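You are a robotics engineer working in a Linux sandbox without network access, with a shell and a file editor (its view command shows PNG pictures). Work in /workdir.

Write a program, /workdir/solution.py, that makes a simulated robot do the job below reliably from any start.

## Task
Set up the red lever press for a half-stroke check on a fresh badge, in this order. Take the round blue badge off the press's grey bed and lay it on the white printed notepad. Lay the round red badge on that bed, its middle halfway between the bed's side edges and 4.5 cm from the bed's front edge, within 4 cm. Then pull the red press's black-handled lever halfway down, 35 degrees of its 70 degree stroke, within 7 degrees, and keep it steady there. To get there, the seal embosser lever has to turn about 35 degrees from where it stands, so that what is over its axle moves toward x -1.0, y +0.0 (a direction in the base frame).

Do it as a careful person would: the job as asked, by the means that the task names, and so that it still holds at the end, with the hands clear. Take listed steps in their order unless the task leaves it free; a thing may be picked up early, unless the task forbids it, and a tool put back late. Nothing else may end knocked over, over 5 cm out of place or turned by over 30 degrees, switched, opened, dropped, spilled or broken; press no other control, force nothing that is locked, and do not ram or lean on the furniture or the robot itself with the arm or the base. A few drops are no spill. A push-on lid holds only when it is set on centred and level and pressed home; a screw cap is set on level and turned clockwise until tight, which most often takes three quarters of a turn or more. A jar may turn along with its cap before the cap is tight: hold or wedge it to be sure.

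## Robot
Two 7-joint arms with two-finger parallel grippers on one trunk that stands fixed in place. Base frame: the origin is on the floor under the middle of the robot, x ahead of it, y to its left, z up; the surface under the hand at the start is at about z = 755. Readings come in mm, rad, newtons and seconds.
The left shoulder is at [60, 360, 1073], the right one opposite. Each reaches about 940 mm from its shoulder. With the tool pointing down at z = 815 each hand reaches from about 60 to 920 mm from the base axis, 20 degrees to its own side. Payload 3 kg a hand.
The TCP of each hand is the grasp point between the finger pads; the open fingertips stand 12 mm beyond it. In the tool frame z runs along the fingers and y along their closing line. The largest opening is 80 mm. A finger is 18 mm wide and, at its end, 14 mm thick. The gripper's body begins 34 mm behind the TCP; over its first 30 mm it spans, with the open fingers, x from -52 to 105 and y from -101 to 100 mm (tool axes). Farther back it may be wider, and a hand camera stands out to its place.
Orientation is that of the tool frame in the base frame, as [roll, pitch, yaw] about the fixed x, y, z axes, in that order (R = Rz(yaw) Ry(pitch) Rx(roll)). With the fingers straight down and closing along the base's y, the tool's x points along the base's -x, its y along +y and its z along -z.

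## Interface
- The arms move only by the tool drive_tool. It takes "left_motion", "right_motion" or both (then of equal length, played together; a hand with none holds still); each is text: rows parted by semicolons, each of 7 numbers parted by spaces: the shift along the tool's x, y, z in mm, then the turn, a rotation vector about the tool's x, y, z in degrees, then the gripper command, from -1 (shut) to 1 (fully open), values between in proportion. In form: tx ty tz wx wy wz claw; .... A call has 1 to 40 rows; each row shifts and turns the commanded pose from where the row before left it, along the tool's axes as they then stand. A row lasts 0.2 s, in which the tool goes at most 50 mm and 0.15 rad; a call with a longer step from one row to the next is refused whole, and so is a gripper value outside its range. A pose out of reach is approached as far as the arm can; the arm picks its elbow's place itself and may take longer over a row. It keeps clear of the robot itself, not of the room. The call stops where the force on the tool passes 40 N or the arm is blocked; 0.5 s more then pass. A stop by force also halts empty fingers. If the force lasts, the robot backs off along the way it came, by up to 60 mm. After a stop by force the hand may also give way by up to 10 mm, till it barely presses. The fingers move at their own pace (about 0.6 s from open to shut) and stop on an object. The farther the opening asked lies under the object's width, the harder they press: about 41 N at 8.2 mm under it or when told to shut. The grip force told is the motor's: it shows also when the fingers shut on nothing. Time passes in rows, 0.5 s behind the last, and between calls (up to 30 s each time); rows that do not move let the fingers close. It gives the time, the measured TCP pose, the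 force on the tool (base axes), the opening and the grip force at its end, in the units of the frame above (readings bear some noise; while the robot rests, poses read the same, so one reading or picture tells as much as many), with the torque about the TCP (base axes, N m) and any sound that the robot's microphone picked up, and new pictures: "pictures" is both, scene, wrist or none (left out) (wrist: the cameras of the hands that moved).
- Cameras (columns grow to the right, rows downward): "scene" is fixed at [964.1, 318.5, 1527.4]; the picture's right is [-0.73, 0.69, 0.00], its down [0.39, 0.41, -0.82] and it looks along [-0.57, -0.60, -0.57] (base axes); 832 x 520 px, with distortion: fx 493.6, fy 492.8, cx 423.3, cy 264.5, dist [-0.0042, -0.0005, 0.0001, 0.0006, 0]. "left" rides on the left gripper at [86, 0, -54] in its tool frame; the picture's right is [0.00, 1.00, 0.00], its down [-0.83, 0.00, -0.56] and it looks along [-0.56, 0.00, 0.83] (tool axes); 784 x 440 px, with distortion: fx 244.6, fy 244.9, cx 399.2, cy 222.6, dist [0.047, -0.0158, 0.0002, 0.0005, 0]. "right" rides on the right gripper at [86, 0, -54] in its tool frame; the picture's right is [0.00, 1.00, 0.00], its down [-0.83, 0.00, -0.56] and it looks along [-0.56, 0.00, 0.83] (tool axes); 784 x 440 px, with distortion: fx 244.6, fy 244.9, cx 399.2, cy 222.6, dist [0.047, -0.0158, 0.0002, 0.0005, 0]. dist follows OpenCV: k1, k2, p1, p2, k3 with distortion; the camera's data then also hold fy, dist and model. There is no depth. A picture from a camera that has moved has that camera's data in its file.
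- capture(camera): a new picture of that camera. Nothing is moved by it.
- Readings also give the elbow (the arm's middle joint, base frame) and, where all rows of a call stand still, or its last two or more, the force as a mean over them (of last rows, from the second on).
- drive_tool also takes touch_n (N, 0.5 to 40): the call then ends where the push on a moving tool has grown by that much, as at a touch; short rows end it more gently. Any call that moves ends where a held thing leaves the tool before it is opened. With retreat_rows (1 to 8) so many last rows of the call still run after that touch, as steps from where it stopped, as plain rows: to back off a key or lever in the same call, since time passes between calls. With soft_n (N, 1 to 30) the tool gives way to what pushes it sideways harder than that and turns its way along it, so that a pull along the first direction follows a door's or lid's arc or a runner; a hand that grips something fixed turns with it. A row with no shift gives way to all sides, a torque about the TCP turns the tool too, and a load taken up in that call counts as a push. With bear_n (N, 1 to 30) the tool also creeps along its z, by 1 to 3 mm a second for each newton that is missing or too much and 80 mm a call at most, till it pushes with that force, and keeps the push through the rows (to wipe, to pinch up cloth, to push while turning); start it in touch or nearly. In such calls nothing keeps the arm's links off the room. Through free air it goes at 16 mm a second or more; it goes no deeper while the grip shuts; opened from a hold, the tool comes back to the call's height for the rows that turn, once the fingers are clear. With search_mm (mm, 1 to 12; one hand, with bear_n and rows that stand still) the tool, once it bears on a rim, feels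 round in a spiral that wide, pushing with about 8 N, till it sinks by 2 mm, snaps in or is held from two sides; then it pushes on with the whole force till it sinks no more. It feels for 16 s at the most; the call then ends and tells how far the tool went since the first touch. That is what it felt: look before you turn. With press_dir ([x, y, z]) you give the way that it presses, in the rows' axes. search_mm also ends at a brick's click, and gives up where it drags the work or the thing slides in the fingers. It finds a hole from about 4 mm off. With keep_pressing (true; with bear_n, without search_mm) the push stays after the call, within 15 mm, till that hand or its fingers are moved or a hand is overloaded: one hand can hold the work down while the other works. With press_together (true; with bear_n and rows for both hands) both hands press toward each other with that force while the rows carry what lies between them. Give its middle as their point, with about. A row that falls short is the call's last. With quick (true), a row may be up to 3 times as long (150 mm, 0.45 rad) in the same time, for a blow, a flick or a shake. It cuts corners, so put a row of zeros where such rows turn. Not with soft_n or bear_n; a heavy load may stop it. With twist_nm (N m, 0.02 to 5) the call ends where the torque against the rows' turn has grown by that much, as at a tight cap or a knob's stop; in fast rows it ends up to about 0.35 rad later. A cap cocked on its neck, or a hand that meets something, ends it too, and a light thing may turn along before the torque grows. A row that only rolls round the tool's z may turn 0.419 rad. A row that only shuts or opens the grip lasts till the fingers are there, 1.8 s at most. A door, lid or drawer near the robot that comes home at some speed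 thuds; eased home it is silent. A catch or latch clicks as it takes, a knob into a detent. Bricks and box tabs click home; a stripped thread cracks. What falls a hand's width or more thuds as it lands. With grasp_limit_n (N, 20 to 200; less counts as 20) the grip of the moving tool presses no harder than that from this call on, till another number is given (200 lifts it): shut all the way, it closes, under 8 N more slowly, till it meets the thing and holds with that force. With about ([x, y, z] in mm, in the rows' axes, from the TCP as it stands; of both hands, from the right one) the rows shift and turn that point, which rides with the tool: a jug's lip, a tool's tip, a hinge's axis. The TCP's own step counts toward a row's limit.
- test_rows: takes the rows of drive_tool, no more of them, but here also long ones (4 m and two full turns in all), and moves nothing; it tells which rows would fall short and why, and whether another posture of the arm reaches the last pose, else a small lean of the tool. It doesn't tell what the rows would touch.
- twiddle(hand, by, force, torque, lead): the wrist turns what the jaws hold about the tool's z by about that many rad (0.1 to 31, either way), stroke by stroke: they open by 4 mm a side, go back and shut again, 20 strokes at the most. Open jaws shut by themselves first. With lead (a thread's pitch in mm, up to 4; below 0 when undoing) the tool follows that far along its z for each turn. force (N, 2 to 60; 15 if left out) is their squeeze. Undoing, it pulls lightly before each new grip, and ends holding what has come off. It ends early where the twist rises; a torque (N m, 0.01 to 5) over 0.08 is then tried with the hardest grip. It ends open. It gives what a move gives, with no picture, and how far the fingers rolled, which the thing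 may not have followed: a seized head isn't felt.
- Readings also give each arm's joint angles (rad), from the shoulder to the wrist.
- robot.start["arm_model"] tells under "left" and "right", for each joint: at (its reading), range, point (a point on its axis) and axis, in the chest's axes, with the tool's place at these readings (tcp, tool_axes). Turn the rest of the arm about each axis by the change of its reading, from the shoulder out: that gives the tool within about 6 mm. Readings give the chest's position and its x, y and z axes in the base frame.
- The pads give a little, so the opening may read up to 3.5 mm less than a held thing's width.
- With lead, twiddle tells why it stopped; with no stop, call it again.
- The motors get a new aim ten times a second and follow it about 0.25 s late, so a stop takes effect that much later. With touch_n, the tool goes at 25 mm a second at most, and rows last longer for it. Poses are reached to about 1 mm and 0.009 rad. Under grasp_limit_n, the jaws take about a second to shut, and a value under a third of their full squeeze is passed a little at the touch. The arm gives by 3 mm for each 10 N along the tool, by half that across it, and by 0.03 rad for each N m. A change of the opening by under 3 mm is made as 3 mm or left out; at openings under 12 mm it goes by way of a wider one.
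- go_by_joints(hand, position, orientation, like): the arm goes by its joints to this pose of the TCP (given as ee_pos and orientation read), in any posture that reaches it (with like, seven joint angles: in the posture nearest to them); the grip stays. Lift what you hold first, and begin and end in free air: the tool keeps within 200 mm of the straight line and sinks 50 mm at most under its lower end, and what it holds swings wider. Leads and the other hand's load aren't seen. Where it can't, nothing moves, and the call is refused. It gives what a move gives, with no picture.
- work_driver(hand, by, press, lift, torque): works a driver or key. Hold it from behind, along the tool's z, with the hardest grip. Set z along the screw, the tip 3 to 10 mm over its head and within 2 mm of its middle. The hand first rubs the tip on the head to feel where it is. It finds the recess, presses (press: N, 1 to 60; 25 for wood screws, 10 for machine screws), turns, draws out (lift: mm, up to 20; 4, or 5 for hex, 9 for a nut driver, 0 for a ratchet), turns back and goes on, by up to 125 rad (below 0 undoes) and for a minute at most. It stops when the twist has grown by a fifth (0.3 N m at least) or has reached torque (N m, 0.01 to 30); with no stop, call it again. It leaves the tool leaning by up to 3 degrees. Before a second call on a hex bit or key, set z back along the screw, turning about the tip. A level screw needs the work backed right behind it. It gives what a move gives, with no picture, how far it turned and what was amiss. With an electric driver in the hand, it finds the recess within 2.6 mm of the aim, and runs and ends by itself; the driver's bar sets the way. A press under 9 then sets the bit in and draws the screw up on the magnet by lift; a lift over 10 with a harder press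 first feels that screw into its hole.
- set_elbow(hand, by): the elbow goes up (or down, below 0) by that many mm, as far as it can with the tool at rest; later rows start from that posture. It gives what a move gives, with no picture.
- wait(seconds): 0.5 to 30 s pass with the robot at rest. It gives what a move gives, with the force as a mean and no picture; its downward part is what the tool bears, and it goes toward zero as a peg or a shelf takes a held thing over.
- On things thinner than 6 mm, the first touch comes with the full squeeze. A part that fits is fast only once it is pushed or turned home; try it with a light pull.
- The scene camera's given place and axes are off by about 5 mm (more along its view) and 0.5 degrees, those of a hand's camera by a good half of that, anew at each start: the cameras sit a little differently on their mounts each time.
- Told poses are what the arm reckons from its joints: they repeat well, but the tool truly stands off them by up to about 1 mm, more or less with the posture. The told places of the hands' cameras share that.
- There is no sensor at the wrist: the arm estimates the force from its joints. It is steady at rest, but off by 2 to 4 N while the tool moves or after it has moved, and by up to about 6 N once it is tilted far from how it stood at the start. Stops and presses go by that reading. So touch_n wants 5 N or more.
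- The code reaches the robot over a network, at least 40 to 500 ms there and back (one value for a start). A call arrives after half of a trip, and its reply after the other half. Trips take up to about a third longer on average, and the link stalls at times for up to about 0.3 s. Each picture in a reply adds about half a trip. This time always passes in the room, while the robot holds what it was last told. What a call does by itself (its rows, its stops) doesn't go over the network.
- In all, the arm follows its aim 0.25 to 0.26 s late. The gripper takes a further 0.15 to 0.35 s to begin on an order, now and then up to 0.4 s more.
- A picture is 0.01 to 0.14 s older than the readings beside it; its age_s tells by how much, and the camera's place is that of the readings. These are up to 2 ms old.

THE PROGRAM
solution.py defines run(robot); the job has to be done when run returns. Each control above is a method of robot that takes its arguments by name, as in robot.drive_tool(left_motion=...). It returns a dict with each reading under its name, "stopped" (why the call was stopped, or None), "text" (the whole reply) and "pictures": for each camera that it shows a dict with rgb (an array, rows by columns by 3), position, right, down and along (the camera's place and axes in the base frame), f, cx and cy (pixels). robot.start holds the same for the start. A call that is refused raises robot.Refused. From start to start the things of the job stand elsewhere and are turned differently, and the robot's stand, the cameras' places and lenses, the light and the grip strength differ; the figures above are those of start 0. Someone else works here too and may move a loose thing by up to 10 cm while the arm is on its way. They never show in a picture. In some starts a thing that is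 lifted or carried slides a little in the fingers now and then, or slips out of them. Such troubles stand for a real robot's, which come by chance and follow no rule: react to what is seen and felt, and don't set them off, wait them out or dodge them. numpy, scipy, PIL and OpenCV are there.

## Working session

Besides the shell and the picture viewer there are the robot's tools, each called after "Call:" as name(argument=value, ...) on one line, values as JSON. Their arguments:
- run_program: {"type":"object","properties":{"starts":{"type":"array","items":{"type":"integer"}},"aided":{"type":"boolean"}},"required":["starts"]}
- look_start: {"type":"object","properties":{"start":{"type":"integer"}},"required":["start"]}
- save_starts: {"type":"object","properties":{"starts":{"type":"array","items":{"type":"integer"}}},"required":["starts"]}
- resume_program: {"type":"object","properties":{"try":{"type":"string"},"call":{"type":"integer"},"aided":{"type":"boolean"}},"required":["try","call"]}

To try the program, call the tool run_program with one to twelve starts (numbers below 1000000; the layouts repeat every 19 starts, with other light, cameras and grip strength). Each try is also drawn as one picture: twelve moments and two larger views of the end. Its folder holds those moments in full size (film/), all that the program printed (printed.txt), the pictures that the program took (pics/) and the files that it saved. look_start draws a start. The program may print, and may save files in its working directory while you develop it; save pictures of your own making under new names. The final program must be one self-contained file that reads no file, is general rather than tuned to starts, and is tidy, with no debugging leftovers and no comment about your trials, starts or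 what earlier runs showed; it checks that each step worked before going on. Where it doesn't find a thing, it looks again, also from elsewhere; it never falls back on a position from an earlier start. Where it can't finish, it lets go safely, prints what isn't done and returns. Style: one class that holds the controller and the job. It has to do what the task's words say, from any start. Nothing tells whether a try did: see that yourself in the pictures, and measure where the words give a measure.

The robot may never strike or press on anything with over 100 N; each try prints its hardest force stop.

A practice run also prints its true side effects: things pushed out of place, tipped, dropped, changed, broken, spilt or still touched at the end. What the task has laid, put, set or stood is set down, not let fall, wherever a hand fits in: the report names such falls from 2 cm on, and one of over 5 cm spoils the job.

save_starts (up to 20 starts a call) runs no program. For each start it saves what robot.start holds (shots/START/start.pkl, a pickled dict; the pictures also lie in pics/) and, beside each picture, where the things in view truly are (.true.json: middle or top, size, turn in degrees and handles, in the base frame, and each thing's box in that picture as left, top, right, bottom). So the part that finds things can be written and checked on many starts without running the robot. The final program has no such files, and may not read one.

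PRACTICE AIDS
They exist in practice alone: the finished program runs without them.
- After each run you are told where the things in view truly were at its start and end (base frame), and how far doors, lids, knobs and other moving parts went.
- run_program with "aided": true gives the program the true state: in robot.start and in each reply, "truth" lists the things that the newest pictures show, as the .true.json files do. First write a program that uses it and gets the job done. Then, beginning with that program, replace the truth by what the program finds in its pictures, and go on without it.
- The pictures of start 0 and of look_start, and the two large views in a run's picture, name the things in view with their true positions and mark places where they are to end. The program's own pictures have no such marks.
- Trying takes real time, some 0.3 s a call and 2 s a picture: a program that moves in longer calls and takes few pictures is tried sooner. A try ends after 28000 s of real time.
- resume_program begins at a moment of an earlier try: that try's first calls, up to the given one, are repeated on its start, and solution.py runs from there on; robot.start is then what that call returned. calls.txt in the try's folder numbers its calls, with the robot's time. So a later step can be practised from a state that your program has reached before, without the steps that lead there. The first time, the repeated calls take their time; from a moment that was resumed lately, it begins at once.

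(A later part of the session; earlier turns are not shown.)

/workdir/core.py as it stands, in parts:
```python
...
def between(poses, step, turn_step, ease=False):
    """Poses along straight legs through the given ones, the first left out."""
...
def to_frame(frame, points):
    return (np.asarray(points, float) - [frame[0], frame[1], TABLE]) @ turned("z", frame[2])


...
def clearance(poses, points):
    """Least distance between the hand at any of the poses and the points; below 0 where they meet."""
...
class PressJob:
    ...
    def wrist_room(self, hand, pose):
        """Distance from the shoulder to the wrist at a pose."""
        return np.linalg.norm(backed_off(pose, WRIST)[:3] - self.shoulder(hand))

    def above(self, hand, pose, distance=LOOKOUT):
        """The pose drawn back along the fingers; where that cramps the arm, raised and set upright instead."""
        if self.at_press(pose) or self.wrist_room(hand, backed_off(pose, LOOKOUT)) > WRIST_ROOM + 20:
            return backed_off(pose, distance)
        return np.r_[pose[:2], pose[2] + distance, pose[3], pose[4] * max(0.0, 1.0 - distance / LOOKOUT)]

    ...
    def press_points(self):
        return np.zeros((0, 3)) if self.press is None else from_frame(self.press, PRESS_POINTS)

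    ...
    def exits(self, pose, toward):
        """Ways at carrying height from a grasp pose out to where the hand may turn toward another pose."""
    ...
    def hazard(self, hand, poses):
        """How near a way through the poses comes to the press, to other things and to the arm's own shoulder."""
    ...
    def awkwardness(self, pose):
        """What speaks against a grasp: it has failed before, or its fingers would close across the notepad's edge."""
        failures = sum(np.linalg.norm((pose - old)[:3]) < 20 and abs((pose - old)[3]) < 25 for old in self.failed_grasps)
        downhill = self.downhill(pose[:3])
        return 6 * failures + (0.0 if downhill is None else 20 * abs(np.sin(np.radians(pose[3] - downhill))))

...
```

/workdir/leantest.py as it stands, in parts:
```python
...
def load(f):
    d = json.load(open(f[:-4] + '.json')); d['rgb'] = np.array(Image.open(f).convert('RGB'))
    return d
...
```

View /workdir/runs/040_start904528/film.png

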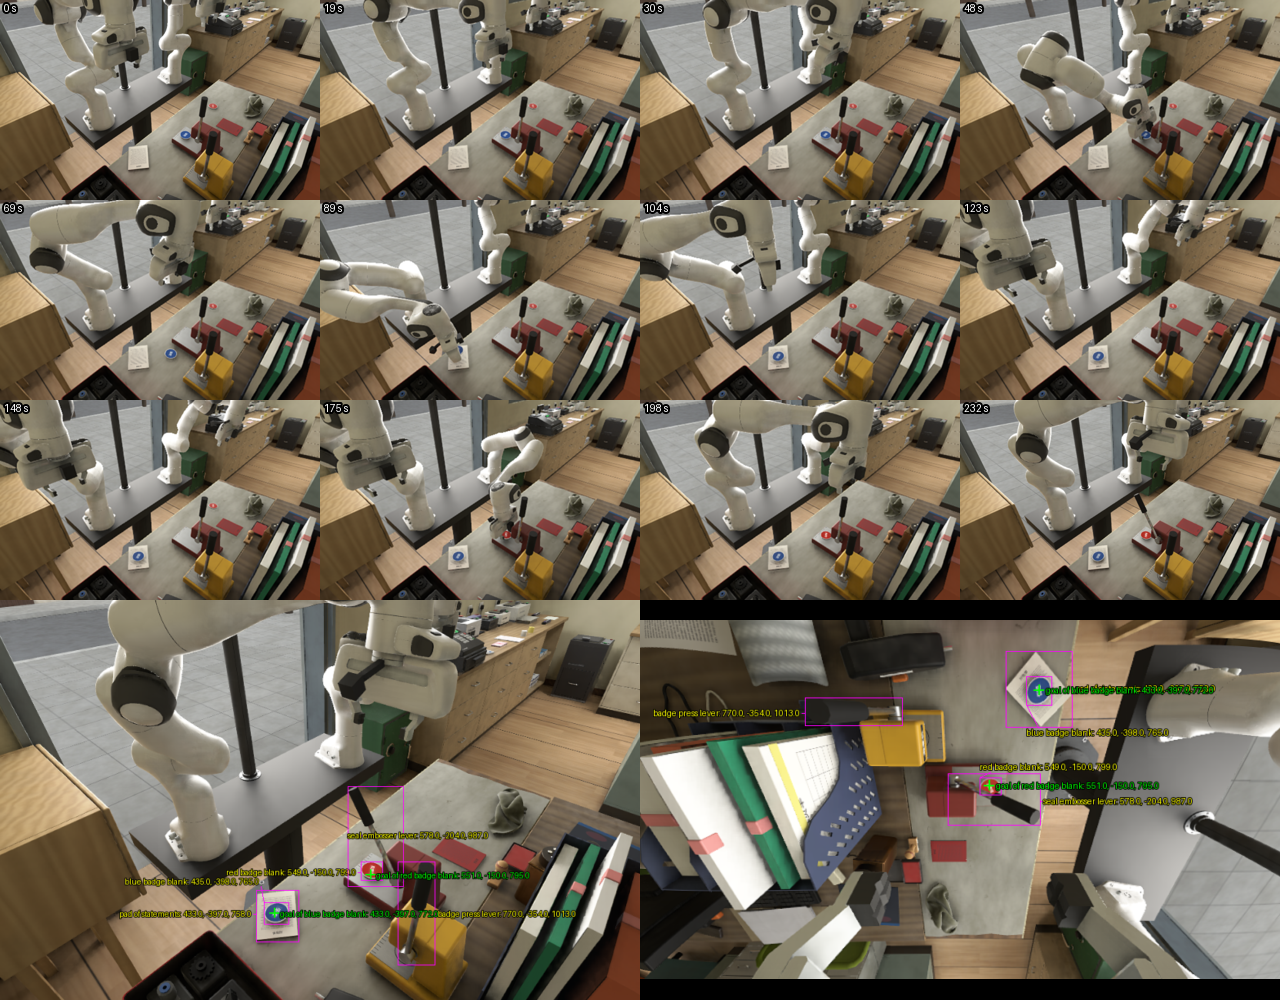

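```bash
cd /workdir && python3 - <<'E'
import cv2,numpy as np
rows=[]
for s in (243786,545065,689841,372323):
    im=cv2.imread(f'runs/040_start{s}/film.png')[:600]
    t=[im[r*200:(r+1)*200,c*320:(c+1)*320] for r in range(3) for c in range(4)]
    sel=[t[i] for i in (2,3,4,5,8)]
    row=np.hstack(sel); cv2.putText(row,str(s),(60,18),0,.6,(0,255,255),2); rows.append(row)
cv2.imwrite('v/last_long.png',np.vstack(rows))
E
md5sum solution.py
```

```text
6ea7c484b39dbc4fbba7ce32dea69427  solution.py
```

View /workdir/v/last_long.png

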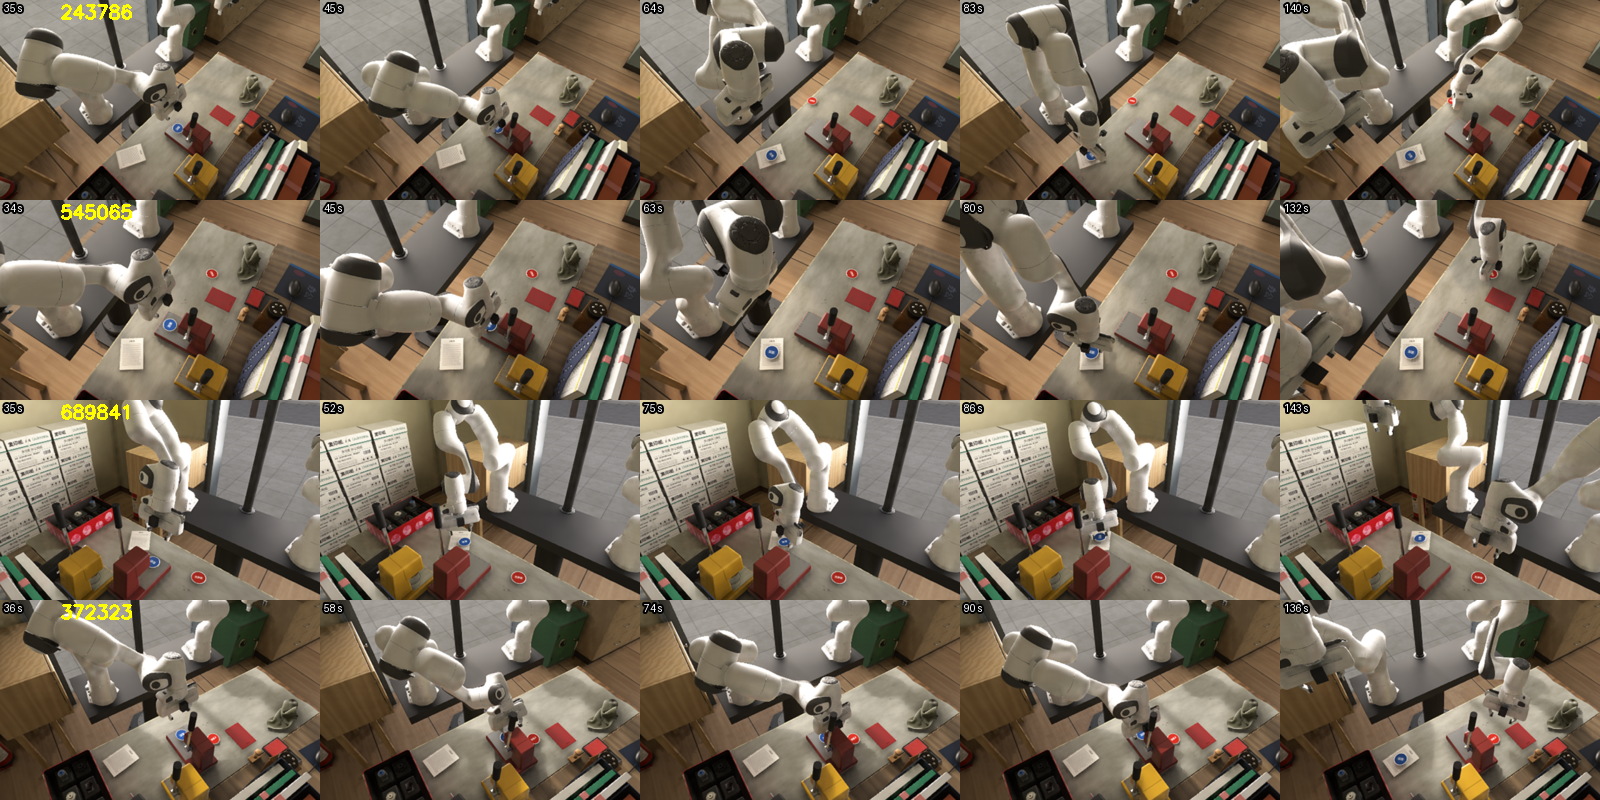

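Call:
run_program(starts=[112018,452894,775640,579648,507837,668146,570767])

```text
start 112018: the program ran to its end; ended at 165 s after 86 calls; force stops 0; side effects: none; picture: runs/041_start112018/film.png
truly, at the start (base frame, mm): blue badge blank middle [546.0, -150.0, 799.0], turned -90.0 degrees; pad of statements middle [463.0, -371.0, 758.0], turned 35.0 degrees; red badge blank middle [658.0, -24.0, 759.0], turned 112.0 degrees; seal embosser bed top [591.0, -150.0, 795.0], turned -90.0 degrees; seal embosser lever middle [650.0, -204.0, 1010.0], turned to 0.0 degrees (shut 0.0, open 70.0); badge press lever middle [770.0, -354.0, 1013.0], turned to 0.0 degrees (shut 0.0, open 70.0)
truly, at the end (base frame, mm): blue badge blank middle [463.0, -375.0, 765.0], turned 20.0 degrees; pad of statements middle [463.0, -371.0, 758.0], turned 35.0 degrees; red badge blank middle [549.0, -152.0, 799.0], turned -171.0 degrees; seal embosser bed top [591.0, -150.0, 795.0], turned -90.0 degrees; seal embosser lever middle [576.0, -204.0, 986.0], turned to 36.0 degrees (shut 0.0, open 70.0); badge press lever middle [770.0, -354.0, 1013.0], turned to 0.0 degrees (shut 0.0, open 70.0)
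truly, parts that move: seal embosser lever turns from 0 (shut) to 70 (open) degrees: 0 at the start, 0 to 36 on the way, 36 at the end; badge press lever turns from 0 (shut) to 70 (open) degrees: 0 at the start, 0 to 0 on the way, 0 at the end; seal embosser ram slides from -1 (shut) to 31 (open) mm: -1 at the start, -1 to 14.4 on the way, 14.4 at the end; badge press ram slides from -1 (shut) to 31 (open) mm: -1 at the start, -1 to -1 on the way, -1 at the end; cream cabinet top drawer key turns from 0 (shut) to 90 (open) degrees: -0 at the start, -0 to -0 on the way, -0 at the end; cream cabinet top drawer slides from 0 (shut) to 285 (open) mm: 0 at the start, 0 to 0 on the way, 0 at the end
Done: blue badge on the notepad, red badge on the bed, lever at half stroke.

start 452894: the program ran to its end; ended at 152 s after 86 calls; force stops 0; side effects: none; picture: runs/041_start452894/film.png
truly, at the start (base frame, mm): blue badge blank middle [546.0, -150.0, 799.0], turned -90.0 degrees; pad of statements middle [523.0, -437.0, 758.0], turned -51.0 degrees; red badge blank middle [517.0, -6.0, 759.0], turned 125.0 degrees; seal embosser bed top [591.0, -150.0, 795.0], turned -90.0 degrees; seal embosser lever middle [650.0, -204.0, 1010.0], turned to 0.0 degrees (shut 0.0, open 70.0)
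truly, at the end (base frame, mm): blue badge blank middle [522.0, -437.0, 765.0], turned -134.0 degrees; pad of statements middle [523.0, -437.0, 758.0], turned -51.0 degrees; red badge blank middle [548.0, -149.0, 799.0], turned 154.0 degrees; seal embosser bed top [591.0, -150.0, 795.0], turned -90.0 degrees; seal embosser lever middle [576.0, -204.0, 986.0], turned to 36.1 degrees (shut 0.0, open 70.0); badge press lever middle [770.0, -354.0, 1013.0], turned to 0.0 degrees (shut 0.0, open 70.0)
truly, parts that move: seal embosser lever turns from 0 (shut) to 70 (open) degrees: 0 at the start, 0 to 36.1 on the way, 36.1 at the end; badge press lever turns from 0 (shut) to 70 (open) degrees: 0 at the start, 0 to 0 on the way, 0 at the end; seal embosser ram slides from -1 (shut) to 31 (open) mm: -1 at the start, -1 to 14.5 on the way, 14.5 at the end; badge press ram slides from -1 (shut) to 31 (open) mm: -1 at the start, -1 to -1 on the way, -1 at the end; cream cabinet top drawer key turns from 0 (shut) to 90 (open) degrees: -0 at the start, -0 to -0 on the way, -0 at the end; cream cabinet top drawer slides from 0 (shut) to 285 (open) mm: 0 at the start, 0 to 0 on the way, 0 at the end
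Done: blue badge on the notepad, red badge on the bed, lever at half stroke.

start 775640: the program ran to its end; ended at 148 s after 87 calls; force stops 0; side effects: none; picture: runs/041_start775640/film.png
truly, at the start (base frame, mm): blue badge blank middle [496.0, -150.0, 799.0], turned -90.0 degrees; pad of statements middle [441.0, -440.0, 758.0], turned -30.0 degrees; red badge blank middle [364.0, 213.0, 759.0], turned 153.0 degrees; seal embosser bed top [541.0, -150.0, 795.0], turned -90.0 degrees; seal embosser lever middle [600.0, -204.0, 1010.0], turned to 0.0 degrees (shut 0.0, open 70.0); badge press lever middle [720.0, -354.0, 1013.0], turned to 0.0 degrees (shut 0.0, open 70.0); black binder clip middle [500.0, -615.0, 820.0], turned -30.0 degrees
truly, at the end (base frame, mm): blue badge blank middle [442.0, -442.0, 765.0], turned -118.0 degrees; pad of statements middle [441.0, -440.0, 758.0], turned -30.0 degrees; red badge blank middle [498.0, -150.0, 799.0], turned 93.0 degrees; seal embosser bed top [541.0, -150.0, 795.0], turned -90.0 degrees; seal embosser lever middle [529.0, -204.0, 988.0], turned to 34.6 degrees (shut 0.0, open 70.0); badge press lever middle [720.0, -354.0, 1013.0], turned to 0.0 degrees (shut 0.0, open 70.0)
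truly, parts that move: seal embosser lever turns from 0 (shut) to 70 (open) degrees: 0 at the start, 0 to 34.6 on the way, 34.6 at the end; badge press lever turns from 0 (shut) to 70 (open) degrees: 0 at the start, 0 to 0 on the way, 0 at the end; seal embosser ram slides from -1 (shut) to 31 (open) mm: -1 at the start, -1 to 13.8 on the way, 13.8 at the end; badge press ram slides from -1 (shut) to 31 (open) mm: -1 at the start, -1 to -1 on the way, -1 at the end; cream cabinet top drawer key turns from 0 (shut) to 90 (open) degrees: -0 at the start, -0 to -0 on the way, -0 at the end; cream cabinet top drawer slides from 0 (shut) to 285 (open) mm: 0 at the start, 0 to 0 on the way, 0 at the end
Done: blue badge on the notepad, red badge on the bed, lever at half stroke.

start 579648: the program ran to its end; ended at 175 s after 96 calls; force stops 1, the hardest at 40 N; side effects: none; picture: runs/041_start579648/film.png
truly, at the start (base frame, mm): blue badge blank middle [446.0, -150.0, 799.0], turned -90.0 degrees; pad of statements middle [462.0, -417.0, 758.0], turned 168.0 degrees; red badge blank middle [645.0, -11.0, 759.0], turned -11.0 degrees; seal embosser bed top [491.0, -150.0, 795.0], turned -90.0 degrees; seal embosser lever middle [550.0, -204.0, 1010.0], turned to 0.0 degrees (shut 0.0, open 70.0); badge press lever middle [670.0, -354.0, 1013.0], turned to 0.0 degrees (shut 0.0, open 70.0)
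truly, at the end (base frame, mm): blue badge blank middle [463.0, -418.0, 765.0], turned -89.0 degrees; pad of statements middle [462.0, -417.0, 758.0], turned 168.0 degrees; red badge blank middle [452.0, -150.0, 799.0], turned -42.0 degrees; seal embosser bed top [491.0, -150.0, 795.0], turned -90.0 degrees; seal embosser lever middle [477.0, -204.0, 987.0], turned to 35.4 degrees (shut 0.0, open 70.0); badge press lever middle [670.0, -354.0, 1013.0], turned to 0.0 degrees (shut 0.0, open 70.0)
truly, parts that move: seal embosser lever turns from 0 (shut) to 70 (open) degrees: 0 at the start, 0 to 35.4 on the way, 35.4 at the end; badge press lever turns from 0 (shut) to 70 (open) degrees: 0 at the start, 0 to 0 on the way, 0 at the end; seal embosser ram slides from -1 (shut) to 31 (open) mm: -1 at the start, -1 to 14.2 on the way, 14.2 at the end; badge press ram slides from -1 (shut) to 31 (open) mm: -1 at the start, -1 to -1 on the way, -1 at the end; cream cabinet top drawer key turns from 0 (shut) to 90 (open) degrees: -0 at the start, -0 to -0 on the way, -0 at the end; cream cabinet top drawer slides from 0 (shut) to 285 (open) mm: 0 at the start, 0 to 0 on the way, 0 at the end
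Done: blue badge on the notepad, red badge on the bed, lever at half stroke.

start 507837: the program ran to its end; ended at 151 s after 86 calls; force stops 0; side effects: none; picture: runs/041_start507837/film.png
truly, at the start (base frame, mm): blue badge blank middle [496.0, -200.0, 799.0], turned -90.0 degrees; pad of statements middle [479.0, -462.0, 758.0], turned 176.0 degrees; red badge blank middle [481.0, -48.0, 759.0], turned -150.0 degrees; seal embosser bed top [541.0, -200.0, 795.0], turned -90.0 degrees; seal embosser lever middle [600.0, -254.0, 1010.0], turned to 0.0 degrees (shut 0.0, open 70.0); badge press lever middle [720.0, -404.0, 1013.0], turned to 0.0 degrees (shut 0.0, open 70.0)
truly, at the end (base frame, mm): blue badge blank middle [479.0, -458.0, 765.0], turned -119.0 degrees; pad of statements middle [479.0, -462.0, 758.0], turned 176.0 degrees; red badge blank middle [497.0, -198.0, 799.0], turned -120.0 degrees; seal embosser bed top [541.0, -200.0, 795.0], turned -90.0 degrees; seal embosser lever middle [528.0, -254.0, 987.0], turned to 35.0 degrees (shut 0.0, open 70.0); badge press lever middle [720.0, -404.0, 1013.0], turned to 0.0 degrees (shut 0.0, open 70.0)
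truly, parts that move: seal embosser lever turns from 0 (shut) to 70 (open) degrees: 0 at the start, 0 to 35 on the way, 35 at the end; badge press lever turns from 0 (shut) to 70 (open) degrees: 0 at the start, 0 to 0 on the way, 0 at the end; seal embosser ram slides from -1 (shut) to 31 (open) mm: -1 at the start, -1 to 14 on the way, 14 at the end; badge press ram slides from -1 (shut) to 31 (open) mm: -1 at the start, -1 to -1 on the way, -1 at the end; cream cabinet top drawer key turns from 0 (shut) to 90 (open) degrees: -0 at the start, -0 to -0 on the way, -0 at the end; cream cabinet top drawer slides from 0 (shut) to 285 (open) mm: 0 at the start, 0 to 0 on the way, 0 at the end
Done: blue badge on the notepad, red badge on the bed, lever at half stroke.

start 668146: the program ran to its end; ended at 177 s after 96 calls; force stops 0; side effects: none; picture: runs/041_start668146/film.png
truly, at the start (base frame, mm): blue badge blank middle [446.0, -150.0, 799.0], turned -90.0 degrees; pad of statements middle [392.0, -444.0, 758.0], turned -40.0 degrees; red badge blank middle [328.0, -95.0, 759.0], turned 29.0 degrees; seal embosser bed top [491.0, -150.0, 795.0], turned -90.0 degrees; seal embosser lever middle [550.0, -204.0, 1010.0], turned to 0.0 degrees (shut 0.0, open 70.0); badge press lever middle [670.0, -354.0, 1013.0], turned to 0.0 degrees (shut 0.0, open 70.0)
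truly, at the end (base frame, mm): blue badge blank middle [390.0, -445.0, 765.0], turned 150.0 degrees; pad of statements middle [392.0, -444.0, 758.0], turned -40.0 degrees; red badge blank middle [447.0, -150.0, 799.0], turned 51.0 degrees; seal embosser bed top [491.0, -150.0, 795.0], turned -90.0 degrees; seal embosser lever middle [476.0, -204.0, 986.0], turned to 35.9 degrees (shut 0.0, open 70.0); badge press lever middle [670.0, -354.0, 1013.0], turned to 0.0 degrees (shut 0.0, open 70.0)
truly, parts that move: seal embosser lever turns from 0 (shut) to 70 (open) degrees: 0 at the start, 0 to 35.9 on the way, 35.9 at the end; badge press lever turns from 0 (shut) to 70 (open) degrees: 0 at the start, 0 to 0 on the way, 0 at the end; seal embosser ram slides from -1 (shut) to 31 (open) mm: -1 at the start, -1 to 14.4 on the way, 14.4 at the end; badge press ram slides from -1 (shut) to 31 (open) mm: -1 at the start, -1 to -1 on the way, -1 at the end; cream cabinet top drawer key turns from 0 (shut) to 90 (open) degrees: -0 at the start, -0 to -0 on the way, -0 at the end; cream cabinet top drawer slides from 0 (shut) to 285 (open) mm: 0 at the start, 0 to 0 on the way, 0 at the end
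Done: blue badge on the notepad, red badge on the bed, lever at half stroke.

start 570767: the program ran to its end; ended at 174 s after 87 calls; force stops 0; side effects: none; picture: runs/041_start570767/film.png
truly, at the start (base frame, mm): blue badge blank middle [496.0, -150.0, 799.0], turned -90.0 degrees; pad of statements middle [402.0, -362.0, 758.0], turned -64.0 degrees; red badge blank middle [387.0, 150.0, 759.0], turned 106.0 degrees; seal embosser bed top [541.0, -150.0, 795.0], turned -90.0 degrees; seal embosser lever middle [600.0, -204.0, 1010.0], turned to 0.0 degrees (shut 0.0, open 70.0); badge press lever middle [720.0, -354.0, 1013.0], turned to 0.0 degrees (shut 0.0, open 70.0)
truly, at the end (base frame, mm): blue badge blank middle [400.0, -365.0, 765.0], turned -15.0 degrees; pad of statements middle [402.0, -362.0, 758.0], turned -64.0 degrees; red badge blank middle [498.0, -152.0, 799.0], turned 106.0 degrees; seal embosser bed top [541.0, -150.0, 795.0], turned -90.0 degrees; seal embosser lever middle [527.0, -204.0, 986.0], turned to 35.7 degrees (shut 0.0, open 70.0); badge press lever middle [720.0, -354.0, 1013.0], turned to 0.0 degrees (shut 0.0, open 70.0)
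truly, parts that move: seal embosser lever turns from 0 (shut) to 70 (open) degrees: 0 at the start, 0 to 35.7 on the way, 35.7 at the end; badge press lever turns from 0 (shut) to 70 (open) degrees: 0 at the start, 0 to 0 on the way, 0 at the end; seal embosser ram slides from -1 (shut) to 31 (open) mm: -1 at the start, -1 to 14.3 on the way, 14.3 at the end; badge press ram slides from -1 (shut) to 31 (open) mm: -1 at the start, -1 to -1 on the way, -1 at the end; cream cabinet top drawer key turns from 0 (shut) to 90 (open) degrees: -0 at the start, -0 to -0 on the way, -0 at the end; cream cabinet top drawer slides from 0 (shut) to 285 (open) mm: 0 at the start, 0 to 0 on the way, 0 at the end; cream cabinet middle drawer slides from 0 (shut) to 285 (open) mm: 0 at the start, 0 to 0 on the way, 0 at the end
Done: blue badge on the notepad, red badge on the bed, lever at half stroke.
```

```bash
cd /workdir && for d in runs/041_*; do echo "$d $(wc -l < $d/calls.txt)"; awk '{c=$4; if(c=="drive_tool")s=s"d"; else if(c=="capture")s=s"c"; else if(c=="test_rows")s=s"T"; else if(c=="go_by_joints")s=s"J"; else if (c=="wait") s=s"W"; else s=s"?"} END{print s}' $d/calls.txt; done; cat runs/041_start579648/calls.txt | awk '{printf "%s:%s:%s ", $1,$2,substr($4,1,2)}'
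```

```text
runs/041_start112018 86
dcdccdcdccddccdcdccdJdcdcdddddTdcdddddcddcdccdcdccdcTdcdcdddddTddddddcdddcddddWddddcWc
runs/041_start452894 86
dcdccdcdccddccdcdccdJdcdcdddddTdcdddddcddcdccdcdccdcTdcdcdddddTddddddcdddcddddWddddcWc
runs/041_start507837 86
dcdccdcdccddccdcdccdJdcdcdddddTdcdddddcddcdccdcdccdcTdcdcdddddTddddddcdddcddddWddddcWc
runs/041_start570767 87
dcdccdcdccddccdcdccdJdcdcdddddTdcdddddcddcdccdcdccdcJTdcdcdddddTddddddcdddcddddWddddcWc
runs/041_start579648 96
dcdccdcdccddccdcdccdJdcdcdddddTdcdddddcddcdccdcdccdcTddcddcdcTddcdcdddddTddddddcdddcddddWddddcWc
runs/041_start668146 96
dcdccdcdccddccdcdccdJdcdcdddddTdcdddddcddcdccdcdccdcJTdcdcdcTdddcdcdddddTddddddcdddcddddWddddcWc
runs/041_start775640 87
dcdccdcdccddccdcdccdJdcdcdddddTdcdddddcddcdccdcdccdcJTdcdcdddddTddddddcdddcddddWddddcWc
1:3.2:dr 2:3.3:ca 3:5.3:dr 4:5.4:ca 5:5.6:ca 6:9.6:dr 7:9.7:ca 8:12.6:dr 9:12.7:ca 10:13.2:ca 11:16.9:dr 12:19.6:dr 13:19.8:ca 14:20.1:ca 15:21.4:dr 16:21.5:ca 17:23.1:dr 18:23.2:ca 19:23.9:ca 20:27.0:dr 21:30.7:go 22:33.3:dr 23:33.4:ca 24:34.7:dr 25:34.8:ca 26:36.4:dr 27:38.6:dr 28:41.3:dr 29:42.1:dr 30:43.8:dr 31:46.4:te 32:50.6:dr 33:50.7:ca 34:52.2:dr 35:53.8:dr 36:56.5:dr 37:57.5:dr 38:59.5:dr 39:59.6:ca 40:62.6:dr 41:64.8:dr 42:64.9:ca 43:68.7:dr 44:68.8:ca 45:69.0:ca 46:70.3:dr 47:70.4:ca 48:71.8:dr 49:71.9:ca 50:72.5:ca 51:74.2:dr 52:74.3:ca 53:78.1:te 54:82.1:dr 55:82.9:dr 56:83.0:ca 57:84.3:dr 58:87.2:dr 59:87.3:ca 60:89.6:dr 61:89.7:ca 62:93.6:te 63:98.2:dr 64:99.0:dr 65:99.0:ca 66:100.4:dr 67:100.5:ca 68:102.1:dr 69:104.5:dr 70:107.5:dr 71:108.3:dr 72:110.0:dr 73:110.3:te 74:118.7:dr 75:119.5:dr 76:121.3:dr 77:124.1:dr 78:125.3:dr 79:127.3:dr 80:127.4:ca 81:130.2:dr 82:134.4:dr 83:139.0:dr 84:139.1:ca 85:143.8:dr 86:147.2:dr 87:148.8:dr 88:156.8:dr 89:161.3:wa 90:162.7:dr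 91:164.5:dr 92:166.3:dr 93:170.9:dr 94:171.0:ca 95:174.7:wa 96:174.8:ca 
```

View /workdir/runs/041_start579648/film.png

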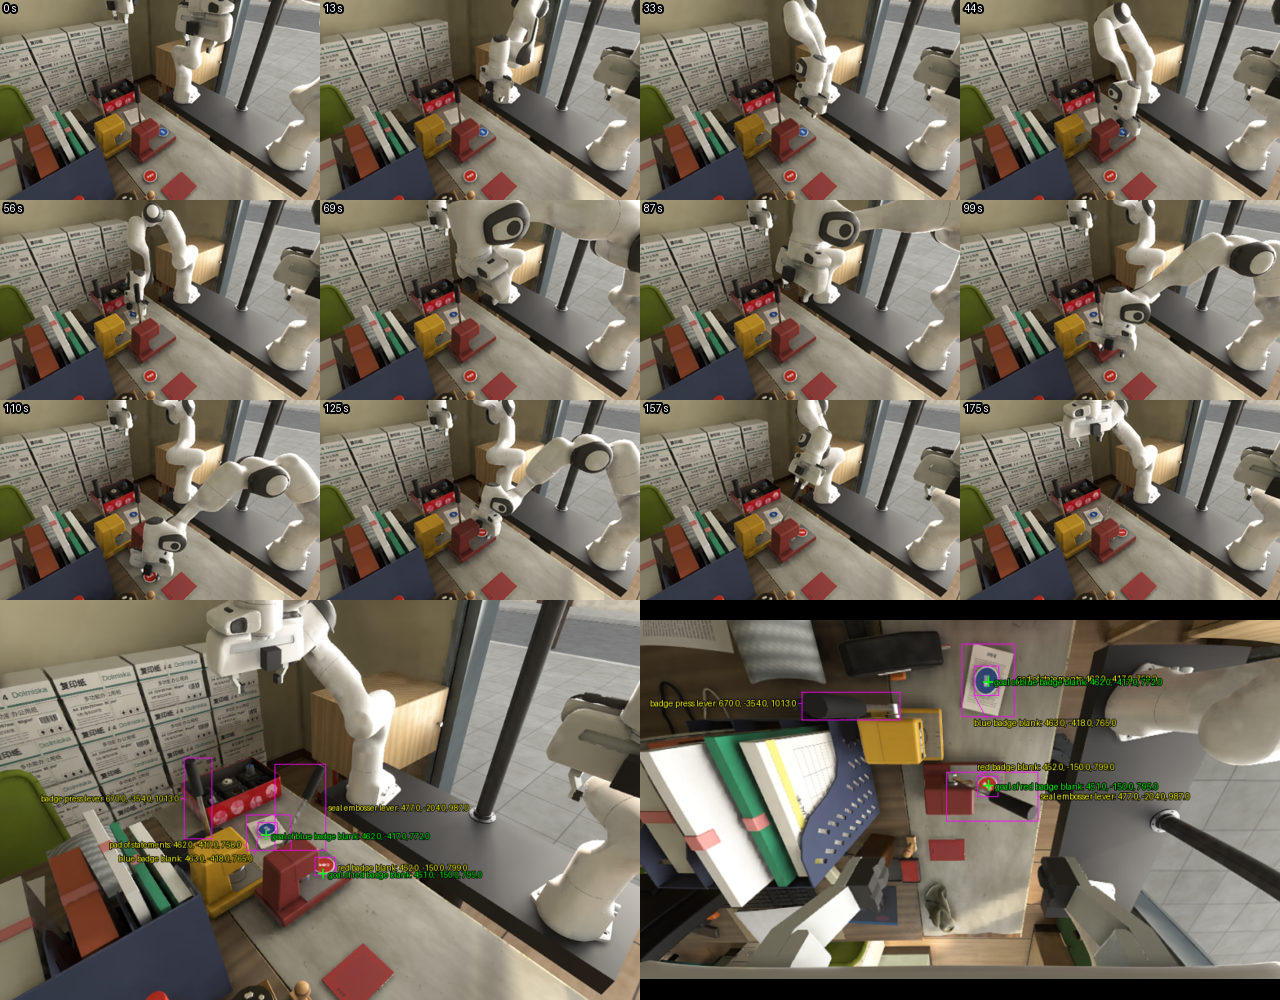

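```bash
cd /workdir && cat > solution.py <<'E'
def run(robot):
    print(robot.start["text"][:1500])
    robot.capture(camera="left"); robot.capture(camera="scene"); robot.capture(camera="right")
E
```

```text
(no output)
```

Call:
resume_program(try="041_start579648", call=57)

```text
start 579648: the program ran to its end; ended at 85 s after 3 calls; force stops 1, the hardest at 40 N; side effects: seal embosser is still touched; picture: runs/042_start579648/film.png
truly, at the start (base frame, mm): blue badge blank middle [446.0, -150.0, 799.0], turned -90.0 degrees; pad of statements middle [462.0, -417.0, 758.0], turned 168.0 degrees; red badge blank middle [645.0, -11.0, 759.0], turned -11.0 degrees; seal embosser bed top [491.0, -150.0, 795.0], turned -90.0 degrees; seal embosser lever middle [550.0, -204.0, 1010.0], turned to 0.0 degrees (shut 0.0, open 70.0); badge press lever middle [670.0, -354.0, 1013.0], turned to 0.0 degrees (shut 0.0, open 70.0)
truly, at the end (base frame, mm): blue badge blank middle [463.0, -418.0, 765.0], turned -89.0 degrees; pad of statements middle [462.0, -417.0, 758.0], turned 168.0 degrees; red badge blank middle [645.0, -11.0, 759.0], turned -11.0 degrees; seal embosser bed top [491.0, -150.0, 795.0], turned -90.0 degrees; seal embosser lever middle [550.0, -204.0, 1010.0], turned to 0.0 degrees (shut 0.0, open 70.0); paid stamp middle [710.0, 80.0, 794.0], turned -90.0 degrees; seal embosser middle [520.0, -150.0, 838.0], turned -90.0 degrees; seal embosser ram middle [530.0, -150.0, 837.0], slid to -1.0 (shut -1.0, open 31.0); red membership book middle [585.0, 115.0, 757.0], turned -90.0 degrees; bronze tea tin lid middle [815.0, 88.0, 899.0], turned -100.0 degrees; bronze tea tin middle [815.0, 88.0, 819.0], turned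 -100.0 degrees; pad of order forms middle [825.0, -183.0, 909.0], turned -90.0 degrees; ink pad middle [765.0, 205.0, 763.0], turned -90.0 degrees; badge press ram middle [650.0, -290.0, 840.0], slid to -1.0 (shut -1.0, open 31.0); badge press middle [670.0, -290.0, 839.0], turned -90.0 degrees; green document wallet middle [858.0, -183.0, 916.0], turned -90.0 degrees
truly, parts that move: seal embosser lever turns from 0 (shut) to 70 (open) degrees: 0 at the start, 0 to 0 on the way, 0 at the end; badge press lever turns from 0 (shut) to 70 (open) degrees: 0 at the start, 0 to 0 on the way, 0 at the end; badge press ram slides from -1 (shut) to 31 (open) mm: -1 at the start, -1 to -1 on the way, -1 at the end; cream cabinet top drawer key turns from 0 (shut) to 90 (open) degrees: -0 at the start, -0 to -0 on the way, -0 at the end; seal embosser ram slides from -1 (shut) to 31 (open) mm: -1 at the start, -1 to -1 on the way, -1 at the end
clock: 84.3
left_ee_pos: [615.9, -12.3, 866.4]
left_orientation: [3.136, 0.258, 3.138]
left_force: [-2.3, 2.5, -0.7]
left_wrist_torque: [-0.08, -0.18, -0.12]
left_gripper_width: 79.9
left_finger_force: 0.0
left_joint angles: [0.759, 0.56, -0.164, 1.913, -0.15, 0.473, 0.752]
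left_elbow: [241.1, 207.1, 1297.0]
right_ee_pos: [380.4, -580.1, 1244.5]
right_orientation: [3.138, 0.002, 3.14]
right_force: [-0.4, -0.4, -0.3]
right_wrist_torque: [0.0, -0.07, -0.14]
right_gripper_width: 79.9
right_finger_force: 0.0
right_joint angles: [-2.41, 0.962, 2.356, 2.089, -0.634, 1.792, 0.052]
right_elbow: [-69.0, -554.0, 1302.0]
left joints allow a turn about the tool's z of: [4.887, -1.92]
chest position: [-0.1, -0.2, 1072.9]
chest axes: [[1.0, 0.0, 0.0001], [0.0, 1.0, 0.0], [-0.0001, 0.0, 1.0]]
stops so far: 1, the hardest at 40 N
stopped in row 3 (left hand): the force on the tool passed its limit at 40 N (the readings are from after the stop); the commanded pose is now the measured one
```

```bash
cd /workdir && ls runs/042_start579648/pics runs/041_start579648/pics | grep png | tr '\n' ' '; python3 - <<'E'
import cv2,glob,numpy as np
fs=sorted(glob.glob('runs/042_start579648/pics/*png'))
print(fs)
sc=cv2.imread([f for f in fs if 'scene' in f][-1]); l=cv2.imread([f for f in fs if 'left' in f][-1])
sc=cv2.resize(sc[180:500,250:600],None,fx=2.2,fy=2.2,interpolation=cv2.INTER_CUBIC)
l=cv2.resize(l,(int(784*sc.shape[0]/440*0.7),int(sc.shape[0]*0.7)))
l=np.vstack([l,np.zeros((sc.shape[0]-l.shape[0],l.shape[1],3),np.uint8)])
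cv2.imwrite('v/knock.png',np.hstack([sc,l]))
E
```

```text
000_left.png 000_right.png 000_scene.png 002_left.png 005_right.png 006_right.png 008_right.png 011_right.png 012_right.png 016_right.png 017_right.png 019_right.png 021_right.png 022_right.png 028_right.png 030_right.png 041_right.png 048_right.png 052_left.png 055_left.png 056_left.png 058_left.png 060_left.png 061_left.png 064_left.png 069_left.png 073_left.png 075_left.png 081_left.png 083_left.png 100_left.png 105_right.png 118_right.png 120_right.png 072_left.png 073_scene.png 074_right.png ['runs/042_start579648/pics/072_left.png', 'runs/042_start579648/pics/073_scene.png', 'runs/042_start579648/pics/074_right.png']
```

View /workdir/v/knock.png

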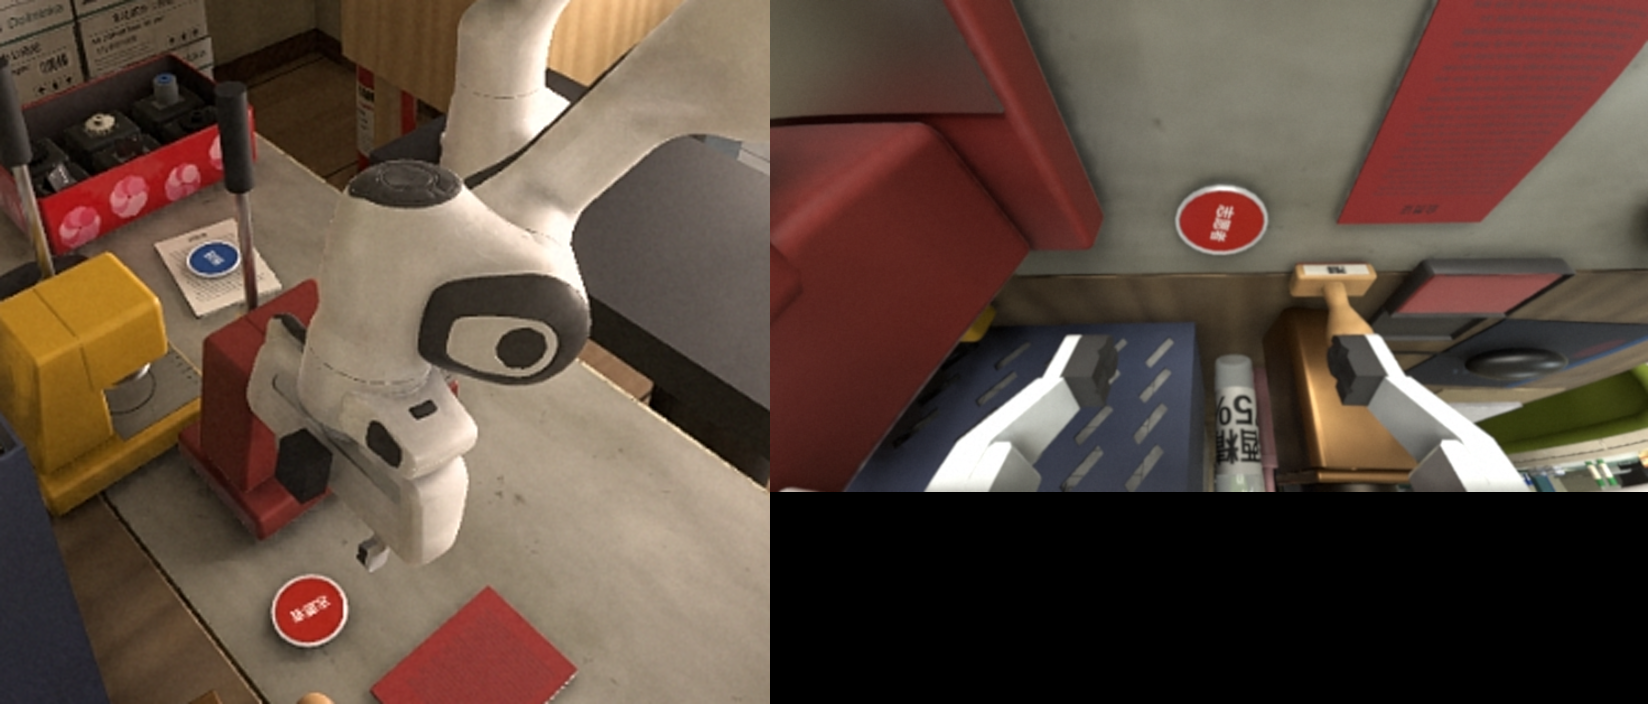

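```bash
cd /workdir && cat > shim_plan.py <<'E'

import pickle as _pk
_plan0 = PressJob.plan
_N = [0]
def _plan(self, hand, starts, ends):
    _N[0] += 1
    st = dict(press=self.press, pad=self.pad, clutter=self.clutter, badge=dict(self.badge), claw=dict(self.claw),
              readings={k: v for k, v in self.readings.items() if k not in ('pictures',)}, failed=list(self.failed_grasps),
              hand=hand, starts=starts, ends=ends, arm_model=self.robot.start['arm_model'])
    r = _plan0(self, hand, starts, ends)
    st['way'] = r
    _pk.dump(st, open(f'plan{_N[0]:02d}.pkl', 'wb'))
    return r
PressJob.plan = _plan
E
cat core.py shim.py shim_plan.py > solution.py
```

```text
(no output)
```

Call:
run_program(starts=[579648,668146])

```text
start 579648: the program ran to its end; ended at 159 s after 86 calls; force stops 0; side effects: none; picture: runs/043_start579648/film.png
truly, at the start (base frame, mm): blue badge blank middle [446.0, -150.0, 799.0], turned -90.0 degrees; pad of statements middle [462.0, -417.0, 758.0], turned 168.0 degrees; red badge blank middle [645.0, -11.0, 759.0], turned -11.0 degrees; seal embosser bed top [491.0, -150.0, 795.0], turned -90.0 degrees; seal embosser lever middle [550.0, -204.0, 1010.0], turned to 0.0 degrees (shut 0.0, open 70.0); badge press lever middle [670.0, -354.0, 1013.0], turned to 0.0 degrees (shut 0.0, open 70.0)
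truly, at the end (base frame, mm): blue badge blank middle [463.0, -418.0, 765.0], turned -90.0 degrees; pad of statements middle [462.0, -417.0, 758.0], turned 168.0 degrees; red badge blank middle [451.0, -152.0, 799.0], turned 93.0 degrees; seal embosser bed top [491.0, -150.0, 795.0], turned -90.0 degrees; seal embosser lever middle [478.0, -204.0, 987.0], turned to 35.1 degrees (shut 0.0, open 70.0); badge press lever middle [670.0, -354.0, 1013.0], turned to 0.0 degrees (shut 0.0, open 70.0)
truly, parts that move: seal embosser lever turns from 0 (shut) to 70 (open) degrees: 0 at the start, 0 to 35.1 on the way, 35.1 at the end; badge press lever turns from 0 (shut) to 70 (open) degrees: 0 at the start, 0 to 0 on the way, 0 at the end; seal embosser ram slides from -1 (shut) to 31 (open) mm: -1 at the start, -1 to 14 on the way, 14 at the end; badge press ram slides from -1 (shut) to 31 (open) mm: -1 at the start, -1 to -1 on the way, -1 at the end; cream cabinet top drawer key turns from 0 (shut) to 90 (open) degrees: -0 at the start, -0 to -0 on the way, -0 at the end; cream cabinet top drawer slides from 0 (shut) to 285 (open) mm: 0 at the start, 0 to 0 on the way, 0 at the end
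Done: blue badge on the notepad, red badge on the bed, lever at half stroke.

start 668146: the program ran to its end; ended at 163 s after 87 calls; force stops 0; side effects: none; picture: runs/043_start668146/film.png
truly, at the start (base frame, mm): blue badge blank middle [446.0, -150.0, 799.0], turned -90.0 degrees; pad of statements middle [392.0, -444.0, 758.0], turned -40.0 degrees; red badge blank middle [328.0, -95.0, 759.0], turned 29.0 degrees; seal embosser bed top [491.0, -150.0, 795.0], turned -90.0 degrees; seal embosser lever middle [550.0, -204.0, 1010.0], turned to 0.0 degrees (shut 0.0, open 70.0); badge press lever middle [670.0, -354.0, 1013.0], turned to 0.0 degrees (shut 0.0, open 70.0)
truly, at the end (base frame, mm): blue badge blank middle [390.0, -445.0, 765.0], turned 150.0 degrees; pad of statements middle [392.0, -444.0, 758.0], turned -40.0 degrees; red badge blank middle [446.0, -151.0, 799.0], turned 30.0 degrees; seal embosser bed top [491.0, -150.0, 795.0], turned -90.0 degrees; seal embosser lever middle [476.0, -204.0, 986.0], turned to 35.9 degrees (shut 0.0, open 70.0); badge press lever middle [670.0, -354.0, 1013.0], turned to 0.0 degrees (shut 0.0, open 70.0)
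truly, parts that move: seal embosser lever turns from 0 (shut) to 70 (open) degrees: 0 at the start, 0 to 35.9 on the way, 35.9 at the end; badge press lever turns from 0 (shut) to 70 (open) degrees: 0 at the start, 0 to 0 on the way, 0 at the end; seal embosser ram slides from -1 (shut) to 31 (open) mm: -1 at the start, -1 to 14.4 on the way, 14.4 at the end; badge press ram slides from -1 (shut) to 31 (open) mm: -1 at the start, -1 to -1 on the way, -1 at the end; cream cabinet top drawer key turns from 0 (shut) to 90 (open) degrees: -0 at the start, -0 to -0 on the way, -0 at the end; cream cabinet top drawer slides from 0 (shut) to 285 (open) mm: 0 at the start, 0 to 0 on the way, 0 at the end; cream cabinet middle drawer slides from 0 (shut) to 285 (open) mm: 0 at the start, 0 to 0 on the way, 0 at the end
Done: blue badge on the notepad, red badge on the bed, lever at half stroke.
```

```bash
cd /workdir && cp core.py solution.py && ls runs/043_start579648 && grep -n "plan\|fit_press" runs/043_start579648/log.txt && cat > costs.py <<'E'
import sys,pickle,numpy as np,itertools,importlib
C=importlib.import_module(sys.argv[2] if len(sys.argv)>2 else 'core')
st=pickle.load(open(sys.argv[1],'rb'))
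class R: 
    start=dict(st['readings'],arm_model=st['arm_model']); Refused=Exception
j=C.PressJob(R); j.press,j.pad,j.clutter,j.badge,j.claw,j.failed_grasps=st['press'],st['pad'],st['clutter'],st['badge'],st['claw'],st['failed']
hand=st['hand']; print('press',j.press,'clutter',len(j.clutter))
empty=j.claw[hand]==1; out=[]
for start,end in itertools.product(st['starts'],st['ends']):
    for a,b in itertools.product(j.exits(start,end),j.exits(end,start)):
        way=a+b[::-1]; route=[j.above(hand,start),*way] if empty else [*way,j.above(hand,end)]
        legs=np.diff(way,axis=0); eff=np.linalg.norm(legs[:,:3],axis=1).sum()/60+np.abs(legs[:,3]).sum()/20
        swept=C.between(route,25.,15.)
        unp=[p for p in swept if abs(p[3]-j.press[2])>2 or p[2]<795 or C.to_frame(j.press,p[:3])[0]>50]
        out.append((j.hazard(hand,route)+eff+j.awkwardness(start),start[3],end[3],len(way),C.clearance(unp,j.press_points()),C.clearance(swept,j.clutter),min(j.wrist_room(hand,p) for p in swept),eff))
out.sort()
seen=set()
for o in out:
    if (o[1],o[2]) in seen: continue
    seen.add((o[1],o[2])); print('cost %.1f yaw %.0f->%.0f n%d press %.1f clutter %.1f room %.0f eff %.1f'%o)
E
python3 costs.py runs/043_start579648/plan02.pkl
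```

```text
calls.txt
film
film.png
log.txt
pics
plan01.pkl
plan02.pkl
plan03.pkl
printed.txt
solution.py
20:    fit_press -> ([407.6, -150.9, -0.1],0.66) cpu 0.2
60:  plan(right) -> [445, -150, 0] [445, -150, 0] [445, -276, 0] [462, -419, 0] [462, -419, 0]  cpu 2.7
103:  plan(left) -> [646, -9, -105] [646, -9, -105] [449, -26, 0] [448, -151, 0] [448, -151, 0]  cpu 4.4
120:  plan(left) -> [646, -8, -105] [646, -8, -105] [449, -26, 0] [448, -151, 0] [448, -151, 0]  cpu 0.2
press [ 4.07562052e+02 -1.50915515e+02 -5.02417790e-02] clutter 2522
cost 31.5 yaw -105->-0 n5 press 19.1 clutter 8.1 room 513 eff 11.7
cost 38.9 yaw 0->-0 n6 press 3.2 clutter 40.5 room 451 eff 9.3
cost 40.7 yaw 30->-0 n7 press 3.5 clutter 37.4 room 443 eff 11.6
cost 41.7 yaw -75->-0 n6 press 20.3 clutter 3.7 room 432 eff 13.1
cost 44.0 yaw -15->-0 n6 press 4.2 clutter 14.8 room 440 eff 10.0
cost 52.3 yaw -90->-0 n5 press 18.7 clutter -2.7 room 513 eff 10.9
cost 60.4 yaw 15->-0 n5 press -8.6 clutter 53.4 room 513 eff 7.1
cost 66.1 yaw -45->-0 n6 press 14.5 clutter -5.7 room 428 eff 11.5
cost 69.9 yaw -60->-0 n6 press 20.8 clutter -10.8 room 428 eff 12.3
cost 70.1 yaw 45->-0 n5 press -12.7 clutter 53.9 room 513 eff 8.7
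cost 71.4 yaw 60->-0 n5 press -13.0 clutter 54.2 room 513 eff 9.4
cost 74.1 yaw 75->-0 n5 press -14.0 clutter 52.7 room 513 eff 10.2
cost 74.1 yaw -30->-0 n6 press 7.1 clutter -2.8 room 432 eff 10.8
cost 74.4 yaw -135->-0 n5 press 19.2 clutter -12.6 room 513 eff 13.2
cost 75.3 yaw -120->-0 n5 press 19.4 clutter -13.4 room 513 eff 12.5
cost 75.5 yaw 90->-0 n5 press -14.3 clutter 51.8 room 513 eff 10.9
cost 76.0 yaw 105->-0 n5 press -14.2 clutter 28.7 room 513 eff 11.7
cost 96.8 yaw 120->-0 n5 press -13.9 clutter 7.7 room 513 eff 12.5
cost 103.8 yaw 135->-0 n6 press -4.6 clutter -3.2 room 513 eff 16.1
```

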